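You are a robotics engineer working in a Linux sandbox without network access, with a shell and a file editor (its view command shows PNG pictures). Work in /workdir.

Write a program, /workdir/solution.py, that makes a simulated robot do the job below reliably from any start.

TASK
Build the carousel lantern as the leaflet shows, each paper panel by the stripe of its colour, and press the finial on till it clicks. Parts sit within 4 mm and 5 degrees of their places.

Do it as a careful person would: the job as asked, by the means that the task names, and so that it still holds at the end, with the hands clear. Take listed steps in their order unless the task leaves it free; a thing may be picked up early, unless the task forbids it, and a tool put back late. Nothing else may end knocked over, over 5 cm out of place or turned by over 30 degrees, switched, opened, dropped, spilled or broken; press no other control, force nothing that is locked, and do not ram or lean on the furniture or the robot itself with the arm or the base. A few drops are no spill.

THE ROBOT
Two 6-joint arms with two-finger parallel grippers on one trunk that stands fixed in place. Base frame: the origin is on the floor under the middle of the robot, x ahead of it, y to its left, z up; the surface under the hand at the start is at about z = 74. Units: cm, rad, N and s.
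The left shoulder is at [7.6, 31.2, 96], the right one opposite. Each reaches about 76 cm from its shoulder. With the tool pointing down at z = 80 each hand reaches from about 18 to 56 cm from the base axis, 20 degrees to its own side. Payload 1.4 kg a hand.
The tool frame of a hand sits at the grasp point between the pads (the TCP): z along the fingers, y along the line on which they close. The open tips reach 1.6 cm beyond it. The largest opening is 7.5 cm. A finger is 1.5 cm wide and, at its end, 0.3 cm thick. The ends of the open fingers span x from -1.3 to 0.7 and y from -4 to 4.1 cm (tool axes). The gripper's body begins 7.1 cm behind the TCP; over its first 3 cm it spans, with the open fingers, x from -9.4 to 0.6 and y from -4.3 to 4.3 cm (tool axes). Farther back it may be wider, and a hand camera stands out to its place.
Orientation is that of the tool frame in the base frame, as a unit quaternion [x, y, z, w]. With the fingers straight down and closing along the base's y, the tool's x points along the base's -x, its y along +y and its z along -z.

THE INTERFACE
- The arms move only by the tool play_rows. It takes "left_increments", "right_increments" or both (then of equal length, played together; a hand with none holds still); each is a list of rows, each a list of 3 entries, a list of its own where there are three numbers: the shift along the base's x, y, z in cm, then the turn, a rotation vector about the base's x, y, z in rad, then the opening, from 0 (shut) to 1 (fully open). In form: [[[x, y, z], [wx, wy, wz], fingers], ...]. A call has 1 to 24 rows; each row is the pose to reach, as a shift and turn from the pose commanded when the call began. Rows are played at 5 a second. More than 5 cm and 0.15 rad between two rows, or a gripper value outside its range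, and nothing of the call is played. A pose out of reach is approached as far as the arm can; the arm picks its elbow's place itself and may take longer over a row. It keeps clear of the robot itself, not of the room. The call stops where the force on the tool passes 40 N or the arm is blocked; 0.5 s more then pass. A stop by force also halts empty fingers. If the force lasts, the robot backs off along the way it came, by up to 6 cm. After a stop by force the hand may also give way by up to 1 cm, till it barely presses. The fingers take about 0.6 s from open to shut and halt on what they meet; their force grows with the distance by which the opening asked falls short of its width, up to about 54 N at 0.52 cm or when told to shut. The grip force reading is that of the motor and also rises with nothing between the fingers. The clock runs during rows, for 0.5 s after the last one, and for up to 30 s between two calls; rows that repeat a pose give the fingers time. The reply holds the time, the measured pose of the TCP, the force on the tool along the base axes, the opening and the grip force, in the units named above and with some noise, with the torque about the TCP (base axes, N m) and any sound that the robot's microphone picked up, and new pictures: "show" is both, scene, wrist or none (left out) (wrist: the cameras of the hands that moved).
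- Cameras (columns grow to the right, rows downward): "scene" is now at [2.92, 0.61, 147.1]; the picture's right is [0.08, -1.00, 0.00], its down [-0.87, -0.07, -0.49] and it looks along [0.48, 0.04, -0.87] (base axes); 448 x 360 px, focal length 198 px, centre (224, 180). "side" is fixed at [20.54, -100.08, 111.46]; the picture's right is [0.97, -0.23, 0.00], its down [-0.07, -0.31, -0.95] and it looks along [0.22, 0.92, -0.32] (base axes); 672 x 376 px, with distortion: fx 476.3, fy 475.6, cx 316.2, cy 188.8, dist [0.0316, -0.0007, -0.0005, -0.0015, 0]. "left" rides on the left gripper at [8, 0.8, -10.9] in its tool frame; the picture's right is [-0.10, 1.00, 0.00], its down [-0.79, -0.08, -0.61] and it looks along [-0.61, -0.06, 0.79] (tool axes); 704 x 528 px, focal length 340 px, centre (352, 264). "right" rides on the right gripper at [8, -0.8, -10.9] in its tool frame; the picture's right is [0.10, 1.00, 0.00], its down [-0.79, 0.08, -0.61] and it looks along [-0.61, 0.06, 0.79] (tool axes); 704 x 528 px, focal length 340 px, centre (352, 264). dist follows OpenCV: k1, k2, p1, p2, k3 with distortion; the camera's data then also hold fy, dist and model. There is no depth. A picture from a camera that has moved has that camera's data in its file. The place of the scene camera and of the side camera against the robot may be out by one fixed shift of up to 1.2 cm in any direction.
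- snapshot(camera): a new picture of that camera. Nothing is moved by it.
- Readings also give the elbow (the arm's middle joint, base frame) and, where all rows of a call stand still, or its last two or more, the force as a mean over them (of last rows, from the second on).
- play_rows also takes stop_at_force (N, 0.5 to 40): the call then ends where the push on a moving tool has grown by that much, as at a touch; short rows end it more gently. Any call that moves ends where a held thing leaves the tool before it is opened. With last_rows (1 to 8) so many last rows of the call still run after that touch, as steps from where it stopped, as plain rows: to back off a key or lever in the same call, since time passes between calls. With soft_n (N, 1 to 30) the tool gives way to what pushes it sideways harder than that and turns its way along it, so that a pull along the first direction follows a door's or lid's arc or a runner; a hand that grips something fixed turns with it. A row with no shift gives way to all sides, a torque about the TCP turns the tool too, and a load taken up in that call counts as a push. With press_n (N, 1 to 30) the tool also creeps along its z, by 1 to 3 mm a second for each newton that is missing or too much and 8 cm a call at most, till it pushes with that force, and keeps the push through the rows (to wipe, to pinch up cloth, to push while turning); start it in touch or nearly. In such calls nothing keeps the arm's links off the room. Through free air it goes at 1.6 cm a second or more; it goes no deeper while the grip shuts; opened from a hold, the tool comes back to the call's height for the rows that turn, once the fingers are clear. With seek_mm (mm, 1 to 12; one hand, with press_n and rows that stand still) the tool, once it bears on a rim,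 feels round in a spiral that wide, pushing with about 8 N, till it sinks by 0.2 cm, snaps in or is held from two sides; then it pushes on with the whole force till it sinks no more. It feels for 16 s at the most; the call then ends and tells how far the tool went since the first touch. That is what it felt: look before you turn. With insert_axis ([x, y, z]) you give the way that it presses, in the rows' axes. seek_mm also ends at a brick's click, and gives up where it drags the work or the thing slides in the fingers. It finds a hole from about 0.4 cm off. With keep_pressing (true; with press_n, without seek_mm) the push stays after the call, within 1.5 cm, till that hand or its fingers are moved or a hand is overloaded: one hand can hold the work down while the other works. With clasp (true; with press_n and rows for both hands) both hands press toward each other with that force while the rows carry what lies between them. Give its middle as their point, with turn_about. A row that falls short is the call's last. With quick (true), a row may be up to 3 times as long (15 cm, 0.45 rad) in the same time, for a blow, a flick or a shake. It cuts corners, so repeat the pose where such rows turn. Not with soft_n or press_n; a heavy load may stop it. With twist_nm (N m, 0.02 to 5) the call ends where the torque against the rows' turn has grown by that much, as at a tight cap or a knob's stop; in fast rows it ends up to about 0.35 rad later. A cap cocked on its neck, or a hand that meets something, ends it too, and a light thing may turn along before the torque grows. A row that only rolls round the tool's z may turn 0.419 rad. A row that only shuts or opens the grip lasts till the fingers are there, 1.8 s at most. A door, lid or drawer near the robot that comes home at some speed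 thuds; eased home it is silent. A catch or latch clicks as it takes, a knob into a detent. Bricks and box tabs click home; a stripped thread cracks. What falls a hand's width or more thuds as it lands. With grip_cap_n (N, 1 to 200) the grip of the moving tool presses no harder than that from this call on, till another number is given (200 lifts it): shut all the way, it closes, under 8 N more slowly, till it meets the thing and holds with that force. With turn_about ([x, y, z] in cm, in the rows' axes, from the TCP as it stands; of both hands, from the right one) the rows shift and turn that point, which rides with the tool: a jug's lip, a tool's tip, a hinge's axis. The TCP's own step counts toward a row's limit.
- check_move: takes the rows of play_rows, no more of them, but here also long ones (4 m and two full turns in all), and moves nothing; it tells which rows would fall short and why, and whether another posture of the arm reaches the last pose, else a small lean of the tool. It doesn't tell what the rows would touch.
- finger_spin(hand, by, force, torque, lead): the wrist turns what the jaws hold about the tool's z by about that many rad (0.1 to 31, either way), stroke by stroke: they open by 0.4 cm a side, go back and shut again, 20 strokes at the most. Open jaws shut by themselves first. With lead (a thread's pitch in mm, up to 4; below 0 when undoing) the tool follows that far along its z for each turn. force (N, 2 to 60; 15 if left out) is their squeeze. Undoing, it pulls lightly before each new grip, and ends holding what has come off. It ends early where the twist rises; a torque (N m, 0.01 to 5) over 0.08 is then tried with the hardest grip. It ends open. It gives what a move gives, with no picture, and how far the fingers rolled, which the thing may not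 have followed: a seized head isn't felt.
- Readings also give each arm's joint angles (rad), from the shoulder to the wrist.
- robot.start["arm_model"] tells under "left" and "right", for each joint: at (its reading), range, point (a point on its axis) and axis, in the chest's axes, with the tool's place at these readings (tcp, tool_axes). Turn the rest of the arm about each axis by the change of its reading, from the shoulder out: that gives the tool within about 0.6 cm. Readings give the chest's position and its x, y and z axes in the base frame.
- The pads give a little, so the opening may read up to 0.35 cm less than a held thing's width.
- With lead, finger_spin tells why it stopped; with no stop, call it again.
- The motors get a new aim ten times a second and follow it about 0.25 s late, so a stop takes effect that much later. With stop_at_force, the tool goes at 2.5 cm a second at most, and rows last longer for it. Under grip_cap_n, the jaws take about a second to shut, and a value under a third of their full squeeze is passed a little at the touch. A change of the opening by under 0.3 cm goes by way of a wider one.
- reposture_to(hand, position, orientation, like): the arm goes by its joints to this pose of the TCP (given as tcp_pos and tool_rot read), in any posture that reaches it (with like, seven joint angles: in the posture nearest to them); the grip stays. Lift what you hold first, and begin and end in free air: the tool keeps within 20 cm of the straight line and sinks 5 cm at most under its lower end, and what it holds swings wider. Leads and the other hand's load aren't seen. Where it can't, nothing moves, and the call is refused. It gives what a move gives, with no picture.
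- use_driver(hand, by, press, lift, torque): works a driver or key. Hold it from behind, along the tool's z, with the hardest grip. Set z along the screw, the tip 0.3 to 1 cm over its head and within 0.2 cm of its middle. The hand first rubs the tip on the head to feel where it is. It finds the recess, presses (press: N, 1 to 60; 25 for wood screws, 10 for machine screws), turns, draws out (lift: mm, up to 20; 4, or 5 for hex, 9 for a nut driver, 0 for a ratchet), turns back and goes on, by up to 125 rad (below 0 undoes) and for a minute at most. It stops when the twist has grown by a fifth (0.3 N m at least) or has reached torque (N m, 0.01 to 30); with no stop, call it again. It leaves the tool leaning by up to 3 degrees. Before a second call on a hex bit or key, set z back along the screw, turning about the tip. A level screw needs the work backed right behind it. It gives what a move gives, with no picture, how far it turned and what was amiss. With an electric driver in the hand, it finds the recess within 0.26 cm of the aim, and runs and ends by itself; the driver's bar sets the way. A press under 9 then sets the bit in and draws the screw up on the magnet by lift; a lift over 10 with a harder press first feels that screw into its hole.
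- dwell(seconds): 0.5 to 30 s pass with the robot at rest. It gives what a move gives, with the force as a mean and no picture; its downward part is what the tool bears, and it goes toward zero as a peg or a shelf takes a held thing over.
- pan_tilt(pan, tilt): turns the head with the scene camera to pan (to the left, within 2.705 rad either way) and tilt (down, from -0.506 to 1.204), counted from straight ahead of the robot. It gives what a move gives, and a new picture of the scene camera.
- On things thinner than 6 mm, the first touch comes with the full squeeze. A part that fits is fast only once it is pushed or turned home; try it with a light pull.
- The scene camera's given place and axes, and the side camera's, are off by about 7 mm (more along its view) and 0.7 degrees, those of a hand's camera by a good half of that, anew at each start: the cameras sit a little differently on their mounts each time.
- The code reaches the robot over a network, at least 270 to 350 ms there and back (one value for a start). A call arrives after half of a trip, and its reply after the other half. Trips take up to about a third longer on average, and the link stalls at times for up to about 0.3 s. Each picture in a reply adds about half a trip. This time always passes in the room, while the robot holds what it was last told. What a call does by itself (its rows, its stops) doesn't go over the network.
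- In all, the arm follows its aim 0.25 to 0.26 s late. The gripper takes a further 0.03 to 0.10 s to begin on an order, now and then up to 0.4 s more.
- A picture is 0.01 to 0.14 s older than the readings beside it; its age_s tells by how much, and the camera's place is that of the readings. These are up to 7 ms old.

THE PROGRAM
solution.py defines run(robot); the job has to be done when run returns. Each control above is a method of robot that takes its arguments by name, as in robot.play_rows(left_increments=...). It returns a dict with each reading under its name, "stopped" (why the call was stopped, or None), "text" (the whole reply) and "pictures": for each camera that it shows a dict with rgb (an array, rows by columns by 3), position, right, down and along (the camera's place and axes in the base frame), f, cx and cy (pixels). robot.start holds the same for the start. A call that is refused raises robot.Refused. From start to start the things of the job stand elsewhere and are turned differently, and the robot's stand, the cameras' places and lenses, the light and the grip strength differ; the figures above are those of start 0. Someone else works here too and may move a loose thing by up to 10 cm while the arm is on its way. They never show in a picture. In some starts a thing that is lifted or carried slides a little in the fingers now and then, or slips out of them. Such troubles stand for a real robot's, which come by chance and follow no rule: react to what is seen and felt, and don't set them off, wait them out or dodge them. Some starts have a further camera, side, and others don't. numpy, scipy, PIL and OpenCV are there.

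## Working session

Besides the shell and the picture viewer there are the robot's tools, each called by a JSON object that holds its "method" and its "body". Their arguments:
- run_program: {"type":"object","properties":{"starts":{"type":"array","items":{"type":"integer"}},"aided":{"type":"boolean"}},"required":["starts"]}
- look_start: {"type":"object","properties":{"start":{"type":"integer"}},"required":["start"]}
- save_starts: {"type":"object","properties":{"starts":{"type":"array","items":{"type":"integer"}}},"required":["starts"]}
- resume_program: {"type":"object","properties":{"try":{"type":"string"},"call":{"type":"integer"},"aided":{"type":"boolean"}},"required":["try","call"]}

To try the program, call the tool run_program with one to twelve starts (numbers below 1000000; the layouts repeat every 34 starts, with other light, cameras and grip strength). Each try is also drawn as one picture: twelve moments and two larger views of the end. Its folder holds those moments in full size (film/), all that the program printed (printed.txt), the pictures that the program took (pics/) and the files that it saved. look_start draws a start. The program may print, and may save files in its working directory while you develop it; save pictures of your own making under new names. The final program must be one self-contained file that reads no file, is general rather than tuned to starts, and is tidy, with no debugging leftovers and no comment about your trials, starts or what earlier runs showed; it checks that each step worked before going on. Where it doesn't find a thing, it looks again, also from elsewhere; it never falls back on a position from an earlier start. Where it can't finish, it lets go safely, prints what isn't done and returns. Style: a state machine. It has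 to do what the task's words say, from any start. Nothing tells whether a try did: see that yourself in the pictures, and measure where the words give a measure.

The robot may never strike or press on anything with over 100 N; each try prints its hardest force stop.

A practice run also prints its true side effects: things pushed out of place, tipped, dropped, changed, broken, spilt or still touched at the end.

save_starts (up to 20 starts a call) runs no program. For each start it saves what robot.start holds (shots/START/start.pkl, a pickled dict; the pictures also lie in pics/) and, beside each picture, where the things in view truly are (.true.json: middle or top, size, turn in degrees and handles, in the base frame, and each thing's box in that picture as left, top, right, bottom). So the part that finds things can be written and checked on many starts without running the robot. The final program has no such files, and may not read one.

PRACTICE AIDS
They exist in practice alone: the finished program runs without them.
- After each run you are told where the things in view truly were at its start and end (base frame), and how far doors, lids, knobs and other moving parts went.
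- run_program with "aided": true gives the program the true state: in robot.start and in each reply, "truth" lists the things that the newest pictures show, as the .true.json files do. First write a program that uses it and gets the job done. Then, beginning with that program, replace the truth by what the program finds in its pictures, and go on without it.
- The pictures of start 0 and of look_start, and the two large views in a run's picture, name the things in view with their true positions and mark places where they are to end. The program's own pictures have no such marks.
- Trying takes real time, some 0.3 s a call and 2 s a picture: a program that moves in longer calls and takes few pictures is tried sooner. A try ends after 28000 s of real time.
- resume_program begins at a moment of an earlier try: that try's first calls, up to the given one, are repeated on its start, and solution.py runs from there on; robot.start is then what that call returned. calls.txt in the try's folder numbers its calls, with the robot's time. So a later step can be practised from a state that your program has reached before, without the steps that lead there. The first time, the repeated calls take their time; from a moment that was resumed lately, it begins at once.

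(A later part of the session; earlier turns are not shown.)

```bash
cd /workdir; for s in 3 20 25 12; do echo "--- $s"; sed -n '/==== FETCH/,$p' runs/010_start$s/log.txt | grep -v '^ *[~^]' | tail -22 | cut -c1-200; done
```

```text
--- 3
  66 set mm[1.6 -0.4 -0.0] deg[0.3 0.5 -0.4]
  69 grip tea light 1 3.46 28.80
  69   PIC 11 left call 29
  69     see tea light 1 0.86 chi 1 len 166 mm[0.8 0.3 -0.4] deg[0.0 0.5 -0.0]
  72   PIC 12 left call 31
  72     see tea light 1 0.87 chi 0 len 253 mm[-0.1 0.3 -0.2] deg[0.4 0.2 -0.0]
  72 held mm[2.6 -0.4 0.7] deg[0.3 1.1 -0.6]
  72 go left None gap -9.00 from 1.90
  72 rest right 2
  74 go left None gap -9.00 from 1.91
  74 go left None gap -9.00 from 1.91
  74 Traceback (most recent call last):
  File "solution.py", line 2049, in run
    if p.local is not None: put(H,p,p.places(),'AAAA')
  File "solution.py", line 2037, in put
    arms,goal=H.bring(*f)
  File "solution.py", line 1900, in bring
    self.go(arm, arm.joints_for(tools[0]))
  File "solution.py", line 1773, in go
    raise Trouble("the %s arm finds no way" % arm.hand)
<run_path>.Trouble: the left arm finds no way

--- 20
  62 ==== FETCH tea light 1 1.32 right
  66 go right 2 gap 2.63 from 3.30
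  70   PIC 9 right call 25
  70     MISS tea light 1 0.02 chi 0 len 191 
  70 NOT SEEN tea light 1
  72   PIC 10 right call 27
  72     MISS tea light 1 0.05 chi 1 len 210 
  76 set mm[-1.2 -0.8 -0.4] deg[0.5 -0.2 -1.0]
  80 grip tea light 1 0.03 0.00
  84 Traceback (most recent call last):
  File "solution.py", line 2049, in run
    if p.local is not None: put(H,p,p.places(),'AAAA')
  File "solution.py", line 2035, in put
    f=fetch(H,p,places)
  File "solution.py", line 1999, in fetch
    arm=b[1];H.take(arm,p,b[2])
  File "solution.py", line 1863, in take
    raise Trouble("the fingers missed the " + part.name)
<run_path>.Trouble: the fingers missed the tea light 1

--- 25
  69 ==== FETCH tea light 1 1.59 left
  72 go left 2 gap 1.93 from 1.75
  76   PIC 9 left call 26
  76     see tea light 1 0.87 chi 1 len 216 mm[-1.6 -0.3 2.0] deg[-0.3 -0.0 0.0]
  80 NOTE call 27 play_rows ["left hand out of reach, approached as far as the arm can: row 10 (row 10: the arm would meet the robot's body; short by 0.9 cm and 0.0 rad)"] None
  80   PIC 10 left call 28
  80     see tea light 1 0.87 chi 1 len 283 mm[0.1 -1.6 0.9] deg[-0.1 -0.0 -0.1]
  86 set mm[0.8 -6.6 -12.4] deg[3.7 -1.0 0.7]
  89 grip tea light 1 0.02 39.20
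  94 Traceback (most recent call last):
  File "solution.py", line 2049, in run
    if p.local is not None: put(H,p,p.places(),'AAAA')
  File "solution.py", line 2035, in put
    f=fetch(H,p,places)
  File "solution.py", line 1999, in fetch
    arm=b[1];H.take(arm,p,b[2])
  File "solution.py", line 1863, in take
    raise Trouble("the fingers missed the " + part.name)
<run_path>.Trouble: the fingers missed the tea light 1

--- 12
 134   lined mm[-0.1 1.5 -0.8] deg[0.4 -0.2 1.2]
 137   PIC 44 left call 89
 137     see base 0.93 chi 1 len 1637 mm[-0.0 0.2 -0.1] deg[0.0 -0.0 -0.0]
 137     see tea light 1 0.70 chi 36 len 283 mm[0.2 -1.3 1.2] deg[-1.1 0.3 -0.0]
 137   PIC 45 right call 90
 137     see base 0.76 chi 0 len 926 mm[0.0 -0.0 0.0] deg[-0.0 0.0 0.0]
 137     see tea light 1 0.69 chi 29 len 99 mm[0.2 1.8 -0.4] deg[-0.6 -0.5 0.0]
 137   lined mm[-0.2 0.5 0.9] deg[-1.8 -0.4 -0.2]
 140   PIC 46 left call 92
 140     see base 0.91 chi 0 len 1533 mm[-0.4 -0.5 -0.8] deg[-0.1 0.0 0.1]
 140     see tea light 1 0.73 chi 56 len 168 mm[-0.4 -2.0 0.8] deg[1.0 -0.4 0.0]
 140   PIC 47 right call 93
 140     see base 0.75 chi 0 len 898 mm[0.1 -0.1 -0.0] deg[-0.0 -0.0 0.0]
 140     MISS tea light 1 0.49 chi 20 len 55 
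 140 >> A tea light 1 mm[1.0 -0.4 -2.3] deg[1.2 -0.4 -0.5] F [ 2.9 -3.7  0.9] hand mm[-0.4 -1.9 1.2] deg[1.0 -0.4 0.1]
 143 Traceback (most recent call last):
  File "solution.py", line 2049, in run
    if p.local is not None: put(H,p,p.places(),'AAAA')
  File "solution.py", line 2042, in put
    else: raise Trouble('no insertion')
<run_path>.Trouble: no insertion
```

```bash
cd /workdir; for s in 2 16; do echo "--- $s"; grep -e '>>' -e '==' -e NOTE -e Trouble -e 'grip ' -e 'no ' -e held runs/010_start$s/log.txt | cut -c1-170; done
```

```text
--- 2
  56 ==== FETCH tea light 1 1.32 left
  70 grip tea light 1 3.45 30.70
  73 held mm[1.1 1.4 0.1] deg[-0.1 0.8 -0.2]
 106 >> A tea light 1 mm[-0.0 0.5 -3.4] deg[0.2 0.1 0.2] F [-2.3  1.   3.7] hand mm[-0.0 -0.0 -0.1] deg[0.0 -0.0 -0.0]
 108 >> seat tea light 1 mm[0.1 0.6 -3.4] deg[0.2 0.0 0.0] F [-5.9  5.8  3.6] hand mm[-0.0 -0.0 -0.2] deg[0.0 -0.0 -0.0]
 113 >> DONE tea light 1 mm[0.1 0.4 1.5] deg[-0.4 -0.6 -0.3]
 113 ==== FETCH tea light 2 1.32 left
 134 grip tea light 2 3.45 30.90
 137 held mm[0.4 0.4 -0.1] deg[0.2 1.0 -0.3]
 165 >> A tea light 2 mm[0.3 -0.2 -4.0] deg[-0.2 -0.2 0.1] F [0.  0.  3.8] hand mm[0.2 -0.0 -0.4] deg[0.0 -0.1 -0.0]
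 167 >> seat tea light 2 mm[0.3 -0.4 -4.0] deg[-0.2 -0.2 0.1] F [-5.   3.2  2.9] hand mm[0.2 -0.1 -0.5] deg[0.0 -0.1 -0.0]
 172 >> DONE tea light 2 mm[0.1 -0.2 1.6] deg[-1.7 1.1 -0.1]
 172 ==== FETCH spindle 0.05 left
 186 grip spindle 1.46 51.80
 189 held mm[-0.2 0.1 1.1] deg[0.0 -1.4 0.1]
 240 >> A spindle mm[4.2 3.5 -0.7] deg[0.6 -0.6 0.0] F [ 0.9 -0.8  4. ] hand mm[0.0 0.0 -0.0] deg[0.0 0.0 0.0]
 269 >> A spindle mm[2.3 2.5 -0.8] deg[0.1 -0.5 0.4] F [-0.9  0.5  4.4] hand mm[0.0 -0.0 -0.0] deg[-0.0 -0.0 -0.0]
 296 >> A spindle mm[1.0 3.2 -0.8] deg[0.3 -0.1 0.4] F [1.8 0.6 5.7] hand mm[0.0 -0.0 -0.0] deg[0.0 0.0 -0.0]
 308 >> B spindle mm[1.8 0.1 -0.9] deg[-1.5 -2.1 0.3] F [ 6.2 -3.2 -0.4] hand mm[-0.0 -0.0 -0.0] deg[-0.0 -0.0 -0.0]
 325 >> B spindle mm[1.9 4.3 -0.6] deg[-0.9 -1.9 0.2] F [ 7.  -3.8 -0.7] hand mm[-0.0 -0.0 -0.0] deg[-0.0 -0.0 -0.0]
 351 >> B spindle mm[2.2 3.5 -0.7] deg[-1.0 -1.9 0.4] F [ 5.3 -3.7 -0.3] hand mm[-0.0 0.0 0.1] deg[0.0 -0.0 0.0]
 395 NOTE call 253 play_rows ['the left tool went since the first touch: [0.03, 0.01, -0.07]'] None
 395 >> C spindle mm[2.7 1.1 -1.0] deg[4.5 -5.6 -0.7] F [2.2 0.3 9.9] hand mm[-0.0 0.0 0.1] deg[0.0 0.0 -0.0]
 434 >> A spindle mm[-2.0 -5.0 -0.8] deg[-1.5 0.2 0.3] F [-5.4  4.6 12. ] hand mm[-0.0 0.0 0.1] deg[-0.0 -0.0 -0.0]
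 475 >> B spindle mm[-0.3 -4.5 -0.8] deg[-1.9 -1.3 0.5] F [ 5.3 -1.7  5.6] hand mm[0.0 -0.0 -0.0] deg[-0.0 0.0 -0.0]
 512 >> A spindle mm[-0.9 -1.8 -0.9] deg[-1.4 -0.0 1.1] F [-7.2  4.7  8.7] hand mm[0.0 -0.0 -0.1] deg[-0.0 0.0 0.0]
 555 >> B spindle mm[0.6 -2.2 -0.9] deg[-1.4 -1.6 0.7] F [ 4.1 -1.5  3.6] hand mm[-0.0 -0.0 -0.0] deg[0.0 -0.0 -0.0]
 586 >> A spindle mm[0.0 -0.3 -7.7] deg[-0.4 -0.2 0.2] F [-5.1  3.6  0.8] hand mm[0.0 -0.0 -0.0] deg[0.0 0.0 -0.0]
 589 >> seat spindle mm[-0.4 -0.0 -19.8] deg[-0.4 -0.2 0.3] F [ 2.9 -1.4  7.8] hand mm[-0.0 0.0 0.0] deg[0.0 0.0 -0.0]
 594 >> DONE spindle mm[-0.6 -0.5 -5.1] deg[-0.0 0.4 0.2]
 594 ==== FETCH post 1 1.30 left
 614 grip post 1 0.02 40.20
    raise Trouble("the fingers missed the " + part.name)
<run_path>.Trouble: the fingers missed the post 1
--- 16
  51 ==== FETCH tea light 1 1.34 right
  76 grip tea light 1 3.47 27.40
  79 held mm[-0.6 0.2 2.1] deg[0.5 0.1 -0.3]
 111 >> A tea light 1 mm[-0.8 -0.8 -3.6] deg[-0.4 0.5 0.1] F [-1.7 -3.5  4.2] hand mm[-0.0 0.0 0.2] deg[0.0 -0.0 -0.0]
 113 >> seat tea light 1 mm[-0.3 -0.9 -3.5] deg[-0.2 0.1 -0.1] F [-1.2 -2.2  1.9] hand mm[0.0 0.0 0.2] deg[0.0 -0.0 -0.0]
 119 >> DONE tea light 1 mm[-0.1 -0.6 1.4] deg[0.9 0.6 -0.1]
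 119 ==== FETCH tea light 2 1.32 left
 132 grip tea light 2 3.46 26.90
 134 held mm[2.5 1.4 0.2] deg[-0.6 -4.7 -0.1]
 176 >> A tea light 2 mm[-1.2 0.2 -3.0] deg[0.2 0.2 0.0] F [-5.1  6.   3.2] hand mm[-0.0 -0.0 -0.0] deg[-0.0 0.0 0.0]
 199 >> A tea light 2 mm[-0.9 -0.5 -3.0] deg[0.0 0.5 0.2] F [ 0.7 -0.6  4.4] hand mm[0.0 -0.0 -0.0] deg[0.0 0.0 0.0]
 202 >> seat tea light 2 mm[0.0 0.8 -3.1] deg[0.4 0.3 -0.0] F [-4.4  4.1  1.8] hand mm[-0.0 -0.0 0.0] deg[0.0 0.0 -0.0]
 207 >> DONE tea light 2 mm[0.2 0.9 1.3] deg[0.2 0.2 -0.1]
 207 ==== FETCH spindle 0.05 left
 227 grip spindle 1.44 55.70
 230 held mm[-0.2 -0.1 -0.3] deg[0.6 -2.2 0.6]
 272 >> A spindle mm[0.5 -1.7 -0.3] deg[-0.5 -0.5 0.4] F [-0.9  0.9  6.2] hand mm[-0.1 -0.0 -0.0] deg[-0.0 0.0 0.0]
 303 >> A spindle mm[1.3 -0.1 -0.3] deg[-0.1 -0.2 0.2] F [0.1 1.2 6.3] hand mm[-0.0 0.0 -0.0] deg[-0.0 0.0 -0.0]
 329 >> A spindle mm[-0.8 -0.3 -7.5] deg[-0.1 0.2 0.3] F [-0.5 -0.1  2.1] hand mm[0.0 -0.0 -0.1] deg[-0.0 -0.0 -0.0]
 346 >> B spindle mm[0.1 0.2 -6.9] deg[-1.4 -1.1 0.1] F [ 5.8 -2.3 -1.2] hand mm[0.2 -0.0 -0.3] deg[-0.0 -0.1 -0.0]
 358 >> B spindle mm[-0.0 0.4 -6.2] deg[-1.4 -1.2 -0.1] F [ 5.9 -1.9 -2.1] hand mm[0.0 -0.0 -0.2] deg[-0.0 -0.0 0.0]
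 386 >> B spindle mm[0.4 0.1 -6.2] deg[-1.3 -1.1 -0.0] F [ 5.3 -3.5 -2.4] hand mm[0.3 -0.0 -0.4] deg[-0.0 -0.1 -0.0]
 436 NOTE call 279 play_rows ['the left tool went since the first touch: [-0.03, -0.01, -0.04]'] None
 436 >> C spindle mm[4.3 -0.0 -1.6] deg[2.7 -3.5 -1.3] F [-0.1  0.5  9.6] hand mm[-0.0 0.0 0.0] deg[0.0 0.0 0.0]
 473 >> A spindle mm[-1.5 -5.4 -1.3] deg[-1.3 -1.0 0.6] F [-5.3  3.5  9.4] hand mm[-0.1 -0.0 -0.0] deg[-0.0 0.0 -0.0]
 516 >> B spindle mm[-2.2 -3.7 -1.3] deg[-1.7 -1.2 0.7] F [ 4.6 -1.4  4.7] hand mm[-0.1 -0.0 0.0] deg[-0.0 -0.0 -0.0]
 554 >> A spindle mm[-1.1 -6.0 -1.2] deg[-1.4 -1.0 0.8] F [-4.8  3.5  9.2] hand mm[0.1 -0.0 0.1] deg[-0.0 -0.0 0.0]
 593 >> B spindle mm[-0.6 -4.9 -1.3] deg[-1.9 -1.8 0.9] F [ 3.6 -0.6  4.8] hand mm[-0.0 0.0 -0.0] deg[-0.0 -0.0 -0.0]
 629 >> A spindle mm[-0.2 -5.2 -1.2] deg[-0.8 -0.7 0.5] F [-5.1  3.5  4.9] hand mm[0.0 0.0 -0.0] deg[-0.0 -0.0 0.0]
 660 >> B spindle mm[0.1 -3.0 -1.1] deg[-1.9 -2.1 0.9] F [ 4.8 -1.1  4.3] hand mm[0.0 0.0 -0.0] deg[-0.0 -0.0 -0.0]
    else: raise Trouble('no insertion')
<run_path>.Trouble: no insertion
```

```bash
cd /workdir; awk '$1>=189 && $1<=310' runs/010_start2/log.txt | grep -v PIC | cut -c1-130 | head -120
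```

```text
 189     see spindle 0.75 chi 0 len 468 mm[-0.3 0.1 0.0] deg[0.2 1.0 -0.0]
 189 held mm[-0.2 0.1 1.1] deg[0.0 -1.4 0.1]
 189 go left 3 gap 1.61 from 1.18
 194     see base 0.93 chi 1 len 1693 mm[0.2 -0.2 -0.3] deg[-0.1 -0.0 -0.1]
 194     see spindle 0.60 chi 0 len 466 mm[0.5 -0.1 -0.2] deg[-0.0 -0.4 -0.0]
 194 go right 4 gap 2.71 from 5.01
 205     see base 0.92 chi 6 len 1723 mm[-0.2 -0.0 0.1] deg[0.0 -0.0 0.1]
 205     see spindle 0.61 chi 5 len 465 mm[-0.0 0.0 -0.0] deg[0.1 0.1 0.0]
 205     see base 0.97 chi 5 len 1125 mm[0.7 -2.5 2.6] deg[-0.0 0.3 0.1]
 205     see spindle 0.94 chi 1 len 67 mm[-0.2 0.0 0.1] deg[-0.0 -0.3 -0.0]
 208     see base 0.93 chi 3 len 1661 mm[0.3 0.0 -0.4] deg[-0.1 -0.0 -0.1]
 208     see spindle 0.60 chi 2 len 460 mm[0.0 0.0 -0.0] deg[0.0 0.1 0.0]
 208     see base 0.97 chi 1 len 1079 mm[0.1 0.0 0.1] deg[0.0 -0.0 -0.0]
 208     see spindle 0.93 chi 0 len 64 mm[-0.0 0.0 0.0] deg[-0.0 -0.1 0.0]
 208   lined mm[2.9 3.2 3.3] deg[0.5 -0.5 -0.0]
 215     see base 0.90 chi 1 len 1665 mm[-0.1 0.1 0.6] deg[0.0 0.0 -0.0]
 215     see spindle 0.64 chi 7 len 446 mm[-0.1 0.0 -0.0] deg[0.0 0.2 -0.1]
 215     see base 0.97 chi 2 len 1100 mm[-0.1 -0.1 0.3] deg[-0.0 0.0 -0.0]
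 215     see spindle 0.98 chi 1 len 61 mm[0.0 0.0 0.0] deg[-0.0 -0.1 -0.0]
 215   lined mm[0.6 1.3 -2.4] deg[-0.8 0.4 2.7]
 222     see base 0.90 chi 3 len 1679 mm[-0.1 0.1 0.4] deg[0.1 -0.0 0.1]
 222     see spindle 0.64 chi 2 len 462 mm[-0.0 0.0 -0.0] deg[0.0 0.2 0.0]
 222     see base 0.98 chi 1 len 1110 mm[0.0 -0.0 0.0] deg[0.0 0.0 -0.0]
 222     see spindle 0.87 chi 0 len 67 mm[-0.0 0.0 0.0] deg[-0.0 -0.1 -0.0]
 222   lined mm[1.0 1.3 2.6] deg[-1.2 0.3 5.0]
 230     see base 0.90 chi 2 len 1691 mm[0.0 -0.0 -0.4] deg[-0.0 -0.0 -0.1]
 230     see spindle 0.62 chi 2 len 462 mm[-0.0 0.0 -0.0] deg[0.0 0.1 -0.0]
 230     see base 0.97 chi 2 len 1090 mm[0.2 0.1 -0.2] deg[0.0 -0.0 0.0]
 230     see spindle 0.90 chi 1 len 67 mm[0.0 0.0 0.0] deg[-0.0 -0.1 -0.0]
 230   lined mm[0.4 1.1 -0.1] deg[-1.2 0.5 4.6]
 240     see base 0.91 chi 0 len 1698 mm[0.1 -0.3 -0.6] deg[-0.1 -0.0 0.0]
 240     see spindle 0.64 chi 1 len 439 mm[-0.0 0.0 -0.0] deg[0.0 0.1 0.0]
 240     see base 0.98 chi 3 len 1090 mm[0.0 -0.2 0.2] deg[-0.0 0.0 0.0]
 240     see spindle 1.00 chi 0 len 57 mm[-0.0 0.0 0.0] deg[-0.0 -0.1 -0.0]
 240 >> A spindle mm[4.2 3.5 -0.7] deg[0.6 -0.6 0.0] F [ 0.9 -0.8  4. ] hand mm[0.0 0.0 -0.0] deg[0.0 0.0 0.0]
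 244     see base 0.92 chi 1 len 1658 mm[0.2 0.2 0.5] deg[0.0 -0.0 0.0]
 244     see spindle 0.60 chi 6 len 464 mm[0.0 -0.0 0.0] deg[0.0 0.0 -0.0]
 244     see base 0.98 chi 1 len 1095 mm[0.0 -0.0 0.1] deg[-0.0 0.0 0.0]
 244     see spindle 0.93 chi 1 len 64 mm[-0.1 0.0 0.0] deg[-0.0 -0.1 0.0]
 244   lined mm[3.4 3.1 3.9] deg[0.6 -0.6 -0.1]
 248     see base 0.91 chi 2 len 1642 mm[0.1 0.4 -0.1] deg[0.0 0.0 -0.1]
 248     see spindle 0.61 chi 3 len 467 mm[-0.0 0.0 -0.0] deg[0.0 0.1 -0.0]
 248     see base 0.98 chi 5 len 1088 mm[0.1 -0.1 -0.1] deg[0.0 -0.0 0.0]
 248     see spindle 0.95 chi 1 len 66 mm[-0.0 0.0 0.0] deg[-0.0 -0.1 0.0]
 248   lined mm[-0.1 0.9 0.0] deg[-0.6 0.2 2.4]
 255     see base 0.92 chi 1 len 1700 mm[0.2 -0.3 -0.4] deg[-0.1 -0.0 -0.0]
 255     see spindle 0.61 chi 2 len 467 mm[-0.0 0.0 -0.0] deg[0.0 0.1 -0.1]
 255     see base 0.97 chi 2 len 1094 mm[0.0 -0.1 0.1] deg[-0.0 0.0 0.0]
 255     see spindle 0.94 chi 1 len 66 mm[-0.0 0.0 0.0] deg[-0.0 -0.1 0.0]
 255   lined mm[1.9 1.3 2.7] deg[-0.1 -0.4 0.8]
 262     see base 0.91 chi 2 len 1594 mm[0.3 0.3 0.4] deg[0.1 -0.1 0.0]
 262     see spindle 0.62 chi 2 len 467 mm[-0.0 0.0 -0.0] deg[0.0 0.1 -0.0]
 262     see base 0.97 chi 1 len 1090 mm[0.0 -0.1 0.0] deg[-0.0 0.0 0.0]
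 262     see spindle 0.94 chi 0 len 66 mm[0.0 0.0 0.0] deg[-0.0 -0.0 -0.0]
 262   lined mm[-0.2 0.9 1.6] deg[-0.7 0.2 2.5]
 269     see base 0.90 chi 1 len 1676 mm[-0.2 0.1 -0.5] deg[-0.1 0.1 -0.1]
 269     see spindle 0.63 chi 1 len 445 mm[-0.0 0.0 -0.0] deg[0.0 0.0 -0.0]
 269     see base 0.97 chi 1 len 1080 mm[-0.0 -0.1 0.0] deg[-0.0 0.0 0.0]
 269     see spindle 0.94 chi 1 len 57 mm[0.0 0.0 0.0] deg[-0.0 -0.0 -0.0]
 269 >> A spindle mm[2.3 2.5 -0.8] deg[0.1 -0.5 0.4] F [-0.9  0.5  4.4] hand mm[0.0 -0.0 -0.0] deg[-0.0 -0.0 -0.0]
 273     see base 0.91 chi 1 len 1615 mm[0.5 0.2 0.8] deg[0.1 -0.0 -0.1]
 273     see spindle 0.59 chi 1 len 469 mm[-0.0 -0.0 -0.0] deg[0.0 0.0 0.0]
 273     see base 0.98 chi 1 len 1090 mm[-0.0 -0.0 0.0] deg[-0.0 -0.0 0.0]
 273     see spindle 0.95 chi 0 len 64 mm[-0.0 0.0 0.0] deg[-0.0 -0.0 -0.0]
 273   lined mm[0.5 2.9 2.1] deg[0.4 -0.2 0.1]
 280     see base 0.92 chi 2 len 1690 mm[-0.1 0.0 -0.3] deg[-0.0 0.0 0.1]
 280     see spindle 0.59 chi 1 len 469 mm[0.0 0.0 -0.0] deg[0.0 0.0 0.0]
 280     see base 0.97 chi 2 len 1086 mm[-0.0 -0.0 0.1] deg[-0.0 0.0 0.0]
 280     see spindle 0.92 chi 0 len 65 mm[0.0 0.0 0.0] deg[-0.0 -0.0 -0.0]
 280   lined mm[1.2 0.2 0.7] deg[-0.3 -0.3 0.4]
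 284     see base 0.92 chi 0 len 1651 mm[0.4 -0.1 -0.2] deg[-0.1 -0.1 -0.0]
 284     see spindle 0.56 chi 1 len 466 mm[0.0 0.0 -0.0] deg[0.0 0.0 0.0]
 284     see base 0.97 chi 1 len 1086 mm[0.0 -0.0 0.0] deg[0.0 0.0 0.0]
 284     see spindle 0.92 chi 0 len 65 mm[-0.0 0.0 0.0] deg[-0.0 -0.0 -0.0]
 284   lined mm[1.0 0.8 0.5] deg[0.0 -0.3 -0.5]
 291     see base 0.91 chi 5 len 1612 mm[0.4 0.1 -0.1] deg[0.0 -0.0 -0.1]
 291     see spindle 0.61 chi 2 len 470 mm[-0.0 0.0 -0.0] deg[0.0 0.0 -0.0]
 291     see base 0.96 chi 0 len 1083 mm[0.0 -0.0 0.0] deg[-0.0 -0.0 -0.0]
 291     see spindle 0.90 chi 0 len 65 mm[0.0 -0.0 -0.0] deg[-0.0 -0.0 -0.0]
 291   lined mm[-0.1 0.8 0.2] deg[-0.1 0.0 0.2]
 296     see base 0.90 chi 0 len 1683 mm[-0.2 0.1 -0.3] deg[-0.0 0.0 -0.1]
 296     see spindle 0.61 chi 1 len 446 mm[-0.0 -0.0 -0.0] deg[0.0 0.0 0.0]
 296     see base 0.97 chi 1 len 1077 mm[0.0 -0.0 -0.0] deg[0.0 -0.0 0.0]
 296     see spindle 1.00 chi 0 len 57 mm[0.0 0.0 -0.0] deg[-0.0 -0.0 -0.0]
 296 >> A spindle mm[1.0 3.2 -0.8] deg[0.3 -0.1 0.4] F [1.8 0.6 5.7] hand mm[0.0 -0.0 -0.0] deg[0.0 0.0 -0.0]
 300     see base 0.90 chi 0 len 1564 mm[0.1 0.2 0.3] deg[-0.0 0.0 -0.0]
 300     see spindle 0.56 chi 2 len 473 mm[-0.0 -0.0 -0.0] deg[0.0 0.0 0.0]
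 300     see base 0.97 chi 2 len 1081 mm[-0.0 -0.1 0.1] deg[-0.0 0.0 0.0]
 300     see spindle 0.89 chi 1 len 71 mm[0.0 0.0 -0.0] deg[-0.0 -0.0 -0.0]
 300   lined mm[0.3 0.2 -0.4] deg[-0.0 0.2 -0.2]
 308     see base 0.90 chi 1 len 1607 mm[-0.5 -0.4 0.3] deg[-0.0 0.1 0.1]
 308     see spindle 0.56 chi 2 len 445 mm[-0.0 -0.0 -0.0] deg[0.0 0.0 -0.0]
 308     see base 0.97 chi 1 len 1071 mm[0.0 0.0 -0.0] deg[0.0 -0.0 -0.0]
 308     see spindle 1.00 chi 1 len 59 mm[-0.0 0.0 0.0] deg[-0.0 -0.0 0.0]
 308 >> B spindle mm[1.8 0.1 -0.9] deg[-1.5 -2.1 0.3] F [ 6.2 -3.2 -0.4] hand mm[-0.0 -0.0 -0.0] deg[-0.0 -0.0 -0.0]
```

```bash
cd /workdir; cat > t12.py <<'E'
import pickle,zlib,sys,glob,numpy as np
np.set_printoptions(precision=0,suppress=True,linewidth=200)
run,k,a,b=sys.argv[1],int(sys.argv[2]),int(sys.argv[3]),int(sys.argv[4]);last=None
f=lambda v:' '.join('%4.0f'%x for x in v*1e3)
for n in range(a,b):
    d=pickle.loads(zlib.decompress(open(f'runs/{run}/p{n:03d}.pkl','rb').read()));A=d['state']['arms'][k]
    if last is not None and abs(A['aim']-last['aim']).max()<1e-6: continue
    print('%3d'%n,'daim',f(np.clip(A['aim']-last['aim'],-.099,.099)) if last else '','|aim-read',f(A['aim']-A['read']),'|lean',''.join('+' if x>0 else '-' for x in A['lean']),'|off',f(A['lag'][:,0]),'|fr',f(A['lag'][:,1]));last=A
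E
python t12.py 010_start2 0 2 110
```

```text
  2 daim  |aim-read   -1   14   17  -17    7  -13 |lean -++-+- |off    1    2   -3    0   -2   -0 |fr    4   15   14   14    9   11
  3 daim   99   90   99  -99  -99  -99 |aim-read    4   16   15  -15  -12  -15 |lean +++--- |off    0    2   -3    1   -2   -1 |fr    3   15   14   14   10   12
  4 daim  -99   22  -99   99   99   99 |aim-read   -4   14   -6    6    9    7 |lean -+-+++ |off   -0    1   -0   -2   -1   -2 |fr    4   15   12   11   10   11
  5 daim   99  -99   99   99  -99  -99 |aim-read    9   -5   11   13  -14  -12 |lean +-++-- |off    3    6    0    1   -3   -3 |fr    6   11   12   13   11   11
  8 daim  -99   99    4  -99   99   99 |aim-read    0   14   -0  -11    8    3 |lean -++-++ |off    3    4    0    2   -3   -4 |fr    5   10   12   12   11   11
  9 daim  -99   94   99  -99  -99  -99 |aim-read   -2   13   12  -12   -6   -8 |lean -++--- |off    3    4   -2    1   -0   -0 |fr    6   10   11   12    9    8
 10 daim  -25   99   26  -99   28   48 |aim-read   -2   12   15  -22    7    6 |lean -++-++ |off    3    3   -1   -2   -0    0 |fr    6    9   11   14    9    8
 12 daim   -2  -83  -47   99    2    5 |aim-read   -3  -18  -13   10    8    6 |lean ---+++ |off    3    3   -1   -2   -0    0 |fr    6    9   11   14    9    8
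 13 daim  -99   99  -99   99   99   99 |aim-read   -2   18   -6    2   12   10 |lean -+-+++ |off    3    8   -1   -5    2    2 |fr    6   12   11   11   10    9
 16 daim   -3   38   31  -61   12    4 |aim-read   -3   26    4  -11   11    6 |lean -++-++ |off    3   11   -6   -1    1    2 |fr    6   13    6    8   10    9
 18 daim    6  -28   -8    5   -5   -9 |aim-read   -1   -8    2   -5    7  -11 |lean --+-+- |off    3    6   -6   -1    1    0 |fr    6   18    6    8   10   10
 20 daim    0    2   -5   16   -0   -4 |aim-read    0   -5   -2    8    7  -14 |lean --+++- |off    3    6   -6   -0    1   -1 |fr    6   18    6    9   10   10
 22 daim    1    0   -0   -5    6   24 |aim-read    1   -5   -2    1   11    5 |lean --++++ |off    3    6   -6   -0    3   -1 |fr    6   18    6    9    8   10
 24 daim   -4   45   12  -33  -22  -35 |aim-read   -1   24   13  -24   -8  -14 |lean -++--- |off    3    6   -6   -0    3   -1 |fr    6   18    6    9    8   10
 26 daim   -2    2   -2    1   -1   -1 |aim-read   -1   25   10  -21   -9  -13 |lean -++--- |off    3    6   -6   -0    3   -1 |fr    6   18    6    9    8   10
 28 daim  -11  -99    2   99   24   26 |aim-read   -4  -35   15    6   12    6 |lean --++++ |off    3   -2   -6    1    3   -1 |fr    6   23    6   10    8   10
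 30 daim   99  -99   99  -99   99   99 |aim-read    8   15    8  -15   11  -16 |lean +++-+- |off    1   -7   -3   -0    3   -1 |fr    4   20    9   10    8   10
 31 daim   93   99   99  -99    3  -99 |aim-read    8   13    4  -12   12  -12 |lean +++-+- |off    0   -9   -1   -2    3    1 |fr    4   19    9   11    8    9
 32 daim  -22   -5    0    4   -6   10 |aim-read    2   15    3   -8    7  -16 |lean -++-+- |off   -1   -1   -1   -2    3    1 |fr    5   13    9   11    8    9
 33 daim   -8  -99  -40   99    4    9 |aim-read    1  -13  -13    9   10   -9 |lean ---++- |off   -1   -1   -1   -2    3    1 |fr    5   13    9   11    8    9
 34 daim  -99   99  -99   99  -53   99 |aim-read    1   12   17  -16   -6    6 |lean -++--+ |off    2    1    1   -2    2    0 |fr    3   14   10   11    8    9
 37 daim   -2   35    5  -26   34    7 |aim-read    0   17   18  -14   14    9 |lean -++-++ |off    2    2    1   -1    3    0 |fr    3   15   10   11   10    9
 39 daim    1   -3  -11    7    3  -18 |aim-read    1   11    3   -3    9    2 |lean -++-++ |off    2    4    1   -1    1   -2 |fr    3   15   10   11   10   12
 41 daim   13   22   24  -34  -29   16 |aim-read    9   25   12  -15  -11    5 |lean +++--+ |off    2    4    1   -1    1   -2 |fr    3   15   10   11   10   12
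 43 daim   -3    0  -23    1   -2  -25 |aim-read    6   26  -10  -15  -12  -18 |lean ++---- |off    2    4    1   -1    1   -2 |fr    3   15   10   11   10   12
 45 daim  -32  -86  -71   99   -2   44 |aim-read   -2  -34   -6    5   -9    4 |lean ---+-+ |off    1   -6   -1   -0    1   -3 |fr    4   24   12   11   10   11
 47 daim   99  -99   99  -99  -99  -99 |aim-read    4   17    5  -12   -5  -12 |lean +++--- |off    0   -6   -6    1    2   -0 |fr    3   24    9   11    9   10
 48 daim   14   99  -84  -99   -5  -12 |aim-read    6   17  -13  -22   -5   -9 |lean ++---- |off    1   -7   -6   -3    2   -0 |fr    3   24    9   12    9   10
 49 daim   -3   -9    1   -4   24    2 |aim-read    4    8  -11  -15    8   -7 |lean ++--+- |off    1   -7   -6   -3    2   -0 |fr    3   24    9   13    9   10
 50 daim   -0  -99  -42   99    3   -3 |aim-read    3  -30  -13    9   12  -10 |lean +--++- |off    1   -7   -6   -3    2   -0 |fr    3   24    9   13    9   10
 51 daim  -99   99  -99   99  -99  -99 |aim-read   -0   17    4  -17  -13  -13 |lean -++--- |off    1   -6   -8   -3   -1   -1 |fr    3   24    8   13   11   10
 54 daim   -1   29    9  -32   27    1 |aim-read   -0   18   13  -16   12  -11 |lean -++-+- |off    1   -6   -5   -3   -1   -1 |fr    3   24   10   13   11   10
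 56 daim    2   -0  -12    5    7   52 |aim-read    1    6    2   -7    5  -10 |lean -++-+- |off    1   -6   -5   -3   -1   -0 |fr    3   24   10   13   11   11
 58 daim    0  -42   -2    0    5   67 |aim-read   -1  -24    2   -7    4   11 |lean --+-++ |off    1   -8   -5   -3   -1   -0 |fr    3   26   10   13   11   12
 60 daim    1   37   -2    0    0  -30 |aim-read   -0    6    0   -6    4   -9 |lean -++-+- |off    1   -8   -5   -3   -1   -0 |fr    3   27   10   13   11   12
 62 daim   -0   21   33  -34  -38  -90 |aim-read   -1   23   19  -19  -10  -15 |lean -++--- |off    1   -8   -5   -3   -1   -0 |fr    3   27   10   13   11   11
 64 daim   10  -71  -12   54   24   24 |aim-read    5  -31   14   13   13    9 |lean +-++++ |off    1   -8   -5   -0   -1   -0 |fr    3   27   10   15   11   11
 66 daim   -2   49  -14   -8    6   21 |aim-read    3    8   -1    5    6  -13 |lean +++++- |off    1   -6   -5   -0   -1   -0 |fr    3   27   10   15   11   11
 68 daim   -0   11    0    0  -25  -22 |aim-read    3   24   -2    4   -5   -8 |lean ++++-- |off    1   -7   -5   -0   -1   -0 |fr    3   30   10   15   12   12
 70 daim    0  -13    0    0   21   49 |aim-read    2   10   -1    2    5   10 |lean ++++++ |off    1   -5   -5   -0   -1   -0 |fr    3   27   10   15   12   12
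 72 daim    1   27   28  -48  -29  -69 |aim-read    3   25   22  -27  -11  -20 |lean +++--- |off    1   -5   -5   -0   -1   -1 |fr    3   27   10   15   12   12
 74 daim  -12  -71  -15   60   28   -1 |aim-read   -5  -30    9   16   11  -12 |lean --+++- |off    1   -5   -5   -0   -1   -1 |fr    3   27   10   15   12   12
 76 daim    7   45   -9   -8  -32    8 |aim-read    1    9    1    6  -12  -12 |lean -+++-- |off    1   -5   -5   -0   -1   -1 |fr    3   28   10   15   12   11
 78 daim    0    0   -1    0   -2  -17 |aim-read    1   10   -0    4  -13  -12 |lean -+++-- |off    1   -5   -5   -0   -2   -1 |fr    3   28   10   15   11   11
 80 daim    0    0    0    0   24    9 |aim-read    0   10   -1    4    4  -15 |lean -++++- |off    1   -5   -5   -0   -1   -1 |fr    3   28   10   15   12   11
 82 daim   -7   26   27  -54    7   -1 |aim-read   -3   25   25  -32    7  -18 |lean -++-+- |off    1   -5   -5   -0   -1   -1 |fr    3   28   10   15   12   11
 84 daim   53   12  -68   92  -99  -14 |aim-read    6   19   -8    9  -15  -11 |lean ++-+-- |off    2   -6   -5   -2   -2   -0 |fr    3   27    9   15   12   11
 86 daim  -39  -61   57  -84   99   32 |aim-read   -5  -21    8  -23   23    1 |lean --+-++ |off    2   -6   -5   -2   -2   -0 |fr    3   27    9   15   12   11
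 88 daim   40   59  -56   82  -97  -30 |aim-read    4   20  -13   12  -12   -8 |lean ++-+-- |off    2   -6   -7   -1   -2    1 |fr    3   27   10   15   12   11
 90 daim   -1    7    1   -4   -2    3 |aim-read    4   18    1   -2   -9   -7 |lean ++-+-- |off    2   -6   -7   -1   -2    1 |fr    3   27   10   15   12   11
 92 daim  -40  -65   54  -78   99   28 |aim-read   -5  -29   23  -26   17    7 |lean --+-++ |off    2   -6   -7   -1   -2    1 |fr    3   27   10   15   12   11
 94 daim   39   57  -59   83  -99  -29 |aim-read    7   23  -14   15  -17  -16 |lean ++-+-- |off    2   -5   -7   -0   -3    1 |fr    3   28   10   16   13   11
 96 daim   -3  -53    1   -5    7   29 |aim-read    2  -34   -4    4   -9    4 |lean +--+-+ |off    2   -5   -7   -0   -3    0 |fr    3   27   10   16   13   10
 98 daim    0   13    0    0   25  -14 |aim-read    2  -21   -4    4   15   -7 |lean +--++- |off    2   -5   -7   -0   -1    0 |fr    3   27   10   16   14   11
100 daim    0   49    0    0   -8   25 |aim-read    3   25   -5    5    7   10 |lean ++-+++ |off    2   -4   -7   -0   -1    0 |fr    3   27   10   16   14   11
102 daim  -37  -64   56  -76   77  -10 |aim-read   -4  -26   22  -27   18    5 |lean --+-++ |off    2   -4   -7   -0   -1    1 |fr    3   28   10   16   14   11
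104 daim  -14  -24   -5   21   33    4 |aim-read   -4  -32   12  -12   10    4 |lean --+-++ |off    1   -4   -2   -0   -1    1 |fr    4   28   14   16   14   11
106 daim    2   58   -6    2   -2   54 |aim-read   -1   24    5   -5    5    3 |lean -++-++ |off    1   -4   -2   -0   -1    0 |fr    4   28   14   16   14   10
108 daim    0  -52    0    0    0    0 |aim-read   -2  -30    5   -5    5    4 |lean --+-++ |off    1   -4   -2   -0   -1    0 |fr    4   27   14   16   14   10
```

```bash
cd /workdir; cat src/ex5.py src/ex4.py src/explore_lib.py | cut -c1-220; cat an9.py an10.py | cut -c1-200; ls runs/007_start0 runs/006_start0 runs/008_start0 | grep -v png
```

```text
def run(robot):
    e=Ex(robot);h='right'
    t=[t for t in robot.start['truth']['things'] if t['name']=='lantern base'][0] if isinstance(robot.start['truth'],dict) else [t for t in robot.start['truth'] if t['name']=='lantern base'][0]
    P=np.array([t['centre'][0],t['centre'][1],76.8])
    T=viewpose(h,P,24,25,42,20)
    e.move(h,shifted(T,[0,0,6])); e.move(h,T); q0=inverse(h,T)
    e.snap(h,'0')
    seq=list(np.arange(5,36,5))+list(np.arange(37,50,2))+list(np.arange(45,-1,-4))+list(np.arange(-1,-18,-2))+list(np.arange(-13,40,4))
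    for k in seq:
        e.play(h,[forward(h,q0+k*1e-3*np.array([1,1,-1,1,1,1]))],hold=0); e.snap(h,'step')
    for k in (-10,35,-10,35):
        e.play(h,[forward(h,q0+k*1e-3*np.array([1,1,-1,1,1,1]))],hold=1); e.snap(h,'jump')
    for c in (60,20,63,0):
        amp=np.array([14,34,30,28,18,16])*1e-3
        qc=q0+c*1e-3*np.array([1,1,-1,1,1,1])
        Ts=[forward(h,qc+amp*(1-i/20)*(1 if (i//2)%2 else -1)) for i in range(20)]+[forward(h,qc)]
        e.play(h,Ts,hold=0); e.snap(h,'dither')

def run(robot):
    e=Ex(robot);h='right';out=[]
    T=pose([45,-15,88],down(.3,.5)); e.move(h,T); q0=inverse(h,T)
    def rec(tag): out.append((tag,inverse(h,e.cmd[h]),e.last['t'],inverse(h,e.meas(h)),joints_from_reading(h,e.last[h+'_joint angles']),e.last[h+'_contact_force'],e.last[h+'_wrist_torque']))
    for k in range(6):
        rec('dwell'); e.last=robot.dwell(seconds=.5 if k<4 else 4)
    rec('dwell')
    seq=list(np.arange(4,41,4))+list(np.arange(41,52,1))+list(np.arange(45,-1,-4))+list(np.arange(0,-12,-1))
    for k in seq:
        e.play(h,[forward(h,q0+k*1e-3*np.array([1,1,-1,1,1,1]))],hold=0); rec('step')
        if k in (40,51,-11): e.last=robot.dwell(seconds=1); rec('wait')
    for a in (30,-10,30,-10,35,-12):
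        e.play(h,[forward(h,q0+a*1e-3*np.array([1,1,-1,1,1,1]))],hold=0); rec('jump'); e.last=robot.dwell(seconds=.5); rec('wait')
    pickle.dump((q0,out),open('steps.pkl','wb'))

import pickle
np.set_printoptions(precision=2,suppress=True,linewidth=160)
def viewpose(h,P,d,az,el,beta,roll=0):
    az,el,beta=map(math.radians,(az,el,beta))
    v=np.array([math.sin(el)*math.cos(az),math.sin(el)*math.sin(az),-math.cos(el)])
    R=down(az,el-beta,math.radians(roll))
    return pose(np.array(P)-d*v-R@camera_mount(h)[:3,3],R)
class Ex:
    def __init__(s, robot):
        s.r=robot; s.last=robot.start; s.cmd={h:s.meas(h) for h in ('left','right')}; s.grip={'left':1.0,'right':1.0}; s.n=0; s.log=[]; s.calls=[]
    def meas(s,h):
        return pose(s.last[h+'_tcp_pos'],Rotation.from_quat(s.last[h+'_tool_rot']).as_matrix())
    def play(s,h,Ts,hold=1,**kw):
        Ts=list(Ts)+[Ts[-1]]*hold
        for k in range(0,len(Ts),24):
            C=s.cmd[h]
            rows=[[list(T[:3,3]-C[:3,3]),list(rotvec(T[:3,:3]@C[:3,:3].T)),s.grip[h]] for T in Ts[k:k+24]]
            s.last=s.r.play_rows(**{h+'_increments':rows},**kw)
            s.cmd[h]=Ts[k:k+24][-1]
            s.calls.append(dict(h=h,Ts=Ts[k:k+24],read={k:v for k,v in s.last.items() if k not in('pictures','truth')}))
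            extra=[l for l in s.last['text'].split('\n') if not l.startswith(('left_','right_','chest','head','t:','right joints','left joints'))]
            if len(extra)>1 or s.last['stopped']: print('NOTE',extra,s.last['stopped'])
        M=s.meas(h)
        if 0: print(h,'cmd',s.cmd[h][:3,3],'err',M[:3,3]-s.cmd[h][:3,3],'qerr',1000*(joints_from_reading(h,s.last[h+'_joint angles'])-inverse(h,s.cmd[h])),'F',s.last[h+'_contact_force'],'t',s.last['t'],'op',s.last[h+'_op
        return s.last
    def move(s,h,T,grip=None,step=3.0,hold=1,line=False,**kw):
        if grip is not None: s.grip[h]=grip
        q1=inverse(h,T)
        if joint_margin(q1)<0.01: print('UNREACHABLE',T[:3,3],q1); return None
        C=s.cmd[h]; q0=inverse(h,C)
        n=1
        while True:
            if line:
                d=T[:3,3]-C[:3,3]; w=rotvec(T[:3,:3]@C[:3,:3].T)
                Ts=[pose(C[:3,3]+d*i/n,rot(w*i/n)@C[:3,:3]) for i in range(n+1)]
            else: Ts=[forward(h,q0+(q1-q0)*i/n) for i in range(n+1)]
            if all(np.linalg.norm(a[:3,3]-b[:3,3])<=step and np.linalg.norm(rotvec(a[:3,:3]@b[:3,:3].T))<.14 for a,b in zip(Ts,Ts[1:])): break
            n+=1
        return s.play(h,Ts[1:],hold,**kw)
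    def snap(s,c,tag=''):
        o=s.r.snapshot(camera=c)
        s.log.append(dict(tag=tag,cam=c,cmd=dict(s.cmd),call=len(s.calls),pic={k:v for k,v in o['pictures'][c].items() if k!='rgb'},read={k:v for k,v in s.last.items() if k!='pictures'},truth=o.get('truth')))
        cv2.imwrite('x%03d.png'%s.n,o['pictures'][c]['rgb'][:,:,::-1]); s.n+=1
        s.save()
        return o
    def save(s): pickle.dump((s.log,s.calls),open('log.pkl','wb'))
    def view(s,h,P,d,az,el,beta,tag='',roll=0):
        if s.move(h,viewpose(h,P,d,az,el,beta,roll)) is not None: s.snap(h,tag)
exec(open('dev.py').read())
def mk(s,c):
    p=pickle.load(open(f'shots/{s}/start.pkl','rb'))['pictures'][c];C=campose(p)
    return lambda u,v:(C[:3,3],C[:3,:3]@np.array([(u-p['cx'])/p['f'],(v-p['cy'])/p['f'],1]))
def onp(r,ax,val): o,d=r;return (o+d*(val-o[ax])/d[ax]).round(1)
for s,pts in ((0,dict(tl0=(108,205),tl1=(153,87),tf0=(118,226),tf1=(420,252),tr=(428,240),leafL=(209,141))),(16,dict(tl0=(53,205),tl1=(117,69),tf0=(62,223),leafL=(175,137)))):
    r=mk(s,'scene');print(s,{k:onp(r(*v),2,74).tolist() for k,v in pts.items()})
r=mk(0,'scene')
for z in (83,85,87,89): print(z,[onp(r(*v),2,z) for v in ((90,229),(370,255),(46,326),(220,330))])
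print('door foot',onp(r(105,209),2,74),'shelf', [onp(r(*v),1,y) for v,y in(((100,73),48),((152,78),36))])
r=mk(0,'side');f=lambda x,y:(x*.75,(y-720)*.75)
print('slab',[onp(r(*f(*v)),1,y) for v,y in(((236,1042),-45),((238,1098),-45),((251,875),45),((136,1005),-30))])
print('wall',[onp(r(*f(*v)),1,48) for v in((345,850),(318,850),(487,800),(645,800),(500,858))])
print('leaflet',[onp(r(*f(*v)),2,74) for v in((507,955),(600,1037),(727,1028))],onp(r(*f(720,838)),1,-26),onp(r(*f(590,812)),1,10))
for s in range(0,34,3):
    T=[t for t in __import__('tt').things(s) if t['name']=='leaflet'];b=[t for t in __import__('tt').things(s) if t['name']=='lantern base'];p=[t for t in __import__('tt').things(s) if t['name']=='bam
    print(s,[(t['centre'],t['size'],t['yaw'],t['tilt']) for t in T][:1],b[0]['centre'] if b else 0,p[0]['centre'] if p else 0)
exec(open('dev.py').read())
import tt
def hsv(c): return cv2.cvtColor((np.array(c,'f')/255).reshape(-1,1,3),cv2.COLOR_RGB2HSV).reshape(-1,3)
for s in range(0,34,2):
    st=pickle.load(open(f'shots/{s}/start.pkl','rb'));o=[]
    for h in HANDS:
        c=np.median(st['pictures'][h]['rgb'][450:500,250:450].reshape(-1,3),0);o.append('%s %.2f %.2f v%3d'%(h[0],c[0]/c[1],c[2]/c[1],c[1]))
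    p=st['pictures']['scene'];C=campose(p)
    def at(P):
        Q=apply(inv(C),P);uv=(Q[:,:2]/Q[:,2:]*p['f']+[p['cx']-.5,p['cy']-.5]).round().astype(int);return np.median(p['rgb'][uv[:,1].clip(0,359),uv[:,0].clip(0,447)],0)
    c=at(np.array([[x,y,86] for x in range(2,14) for y in range(-18,18,2)]));o.append('slab %.2f %.2f v%3d'%(c[0]/c[1],c[2]/c[1],c[1]))
    sp=[t for t in tt.things(s) if t['name']=='bamboo spindle'][0]['centre']
    c=at(np.array([[sp[0]+x,sp[1]+y,74] for x in range(-29,-23) for y in range(-40,25,2)]));o.append('table %.2f %.2f v%3d'%(c[0]/c[1],c[2]/c[1],c[1]))
    c=at(np.array([[sp[0]+x,sp[1]+y,74.8] for x in range(-19,-5) for y in range(-3,3)]));o.append('board %s'%hsv(c)[0].round(2))
    print(s,*o,sep=' | ')
runs/006_start0:
calls.txt
film
pics
printed.txt
solution.py

runs/007_start0:
calls.txt
film
pics
printed.txt
solution.py
steps.pkl

runs/008_start0:
calls.txt
film
log.pkl
pics
printed.txt
solution.py
```

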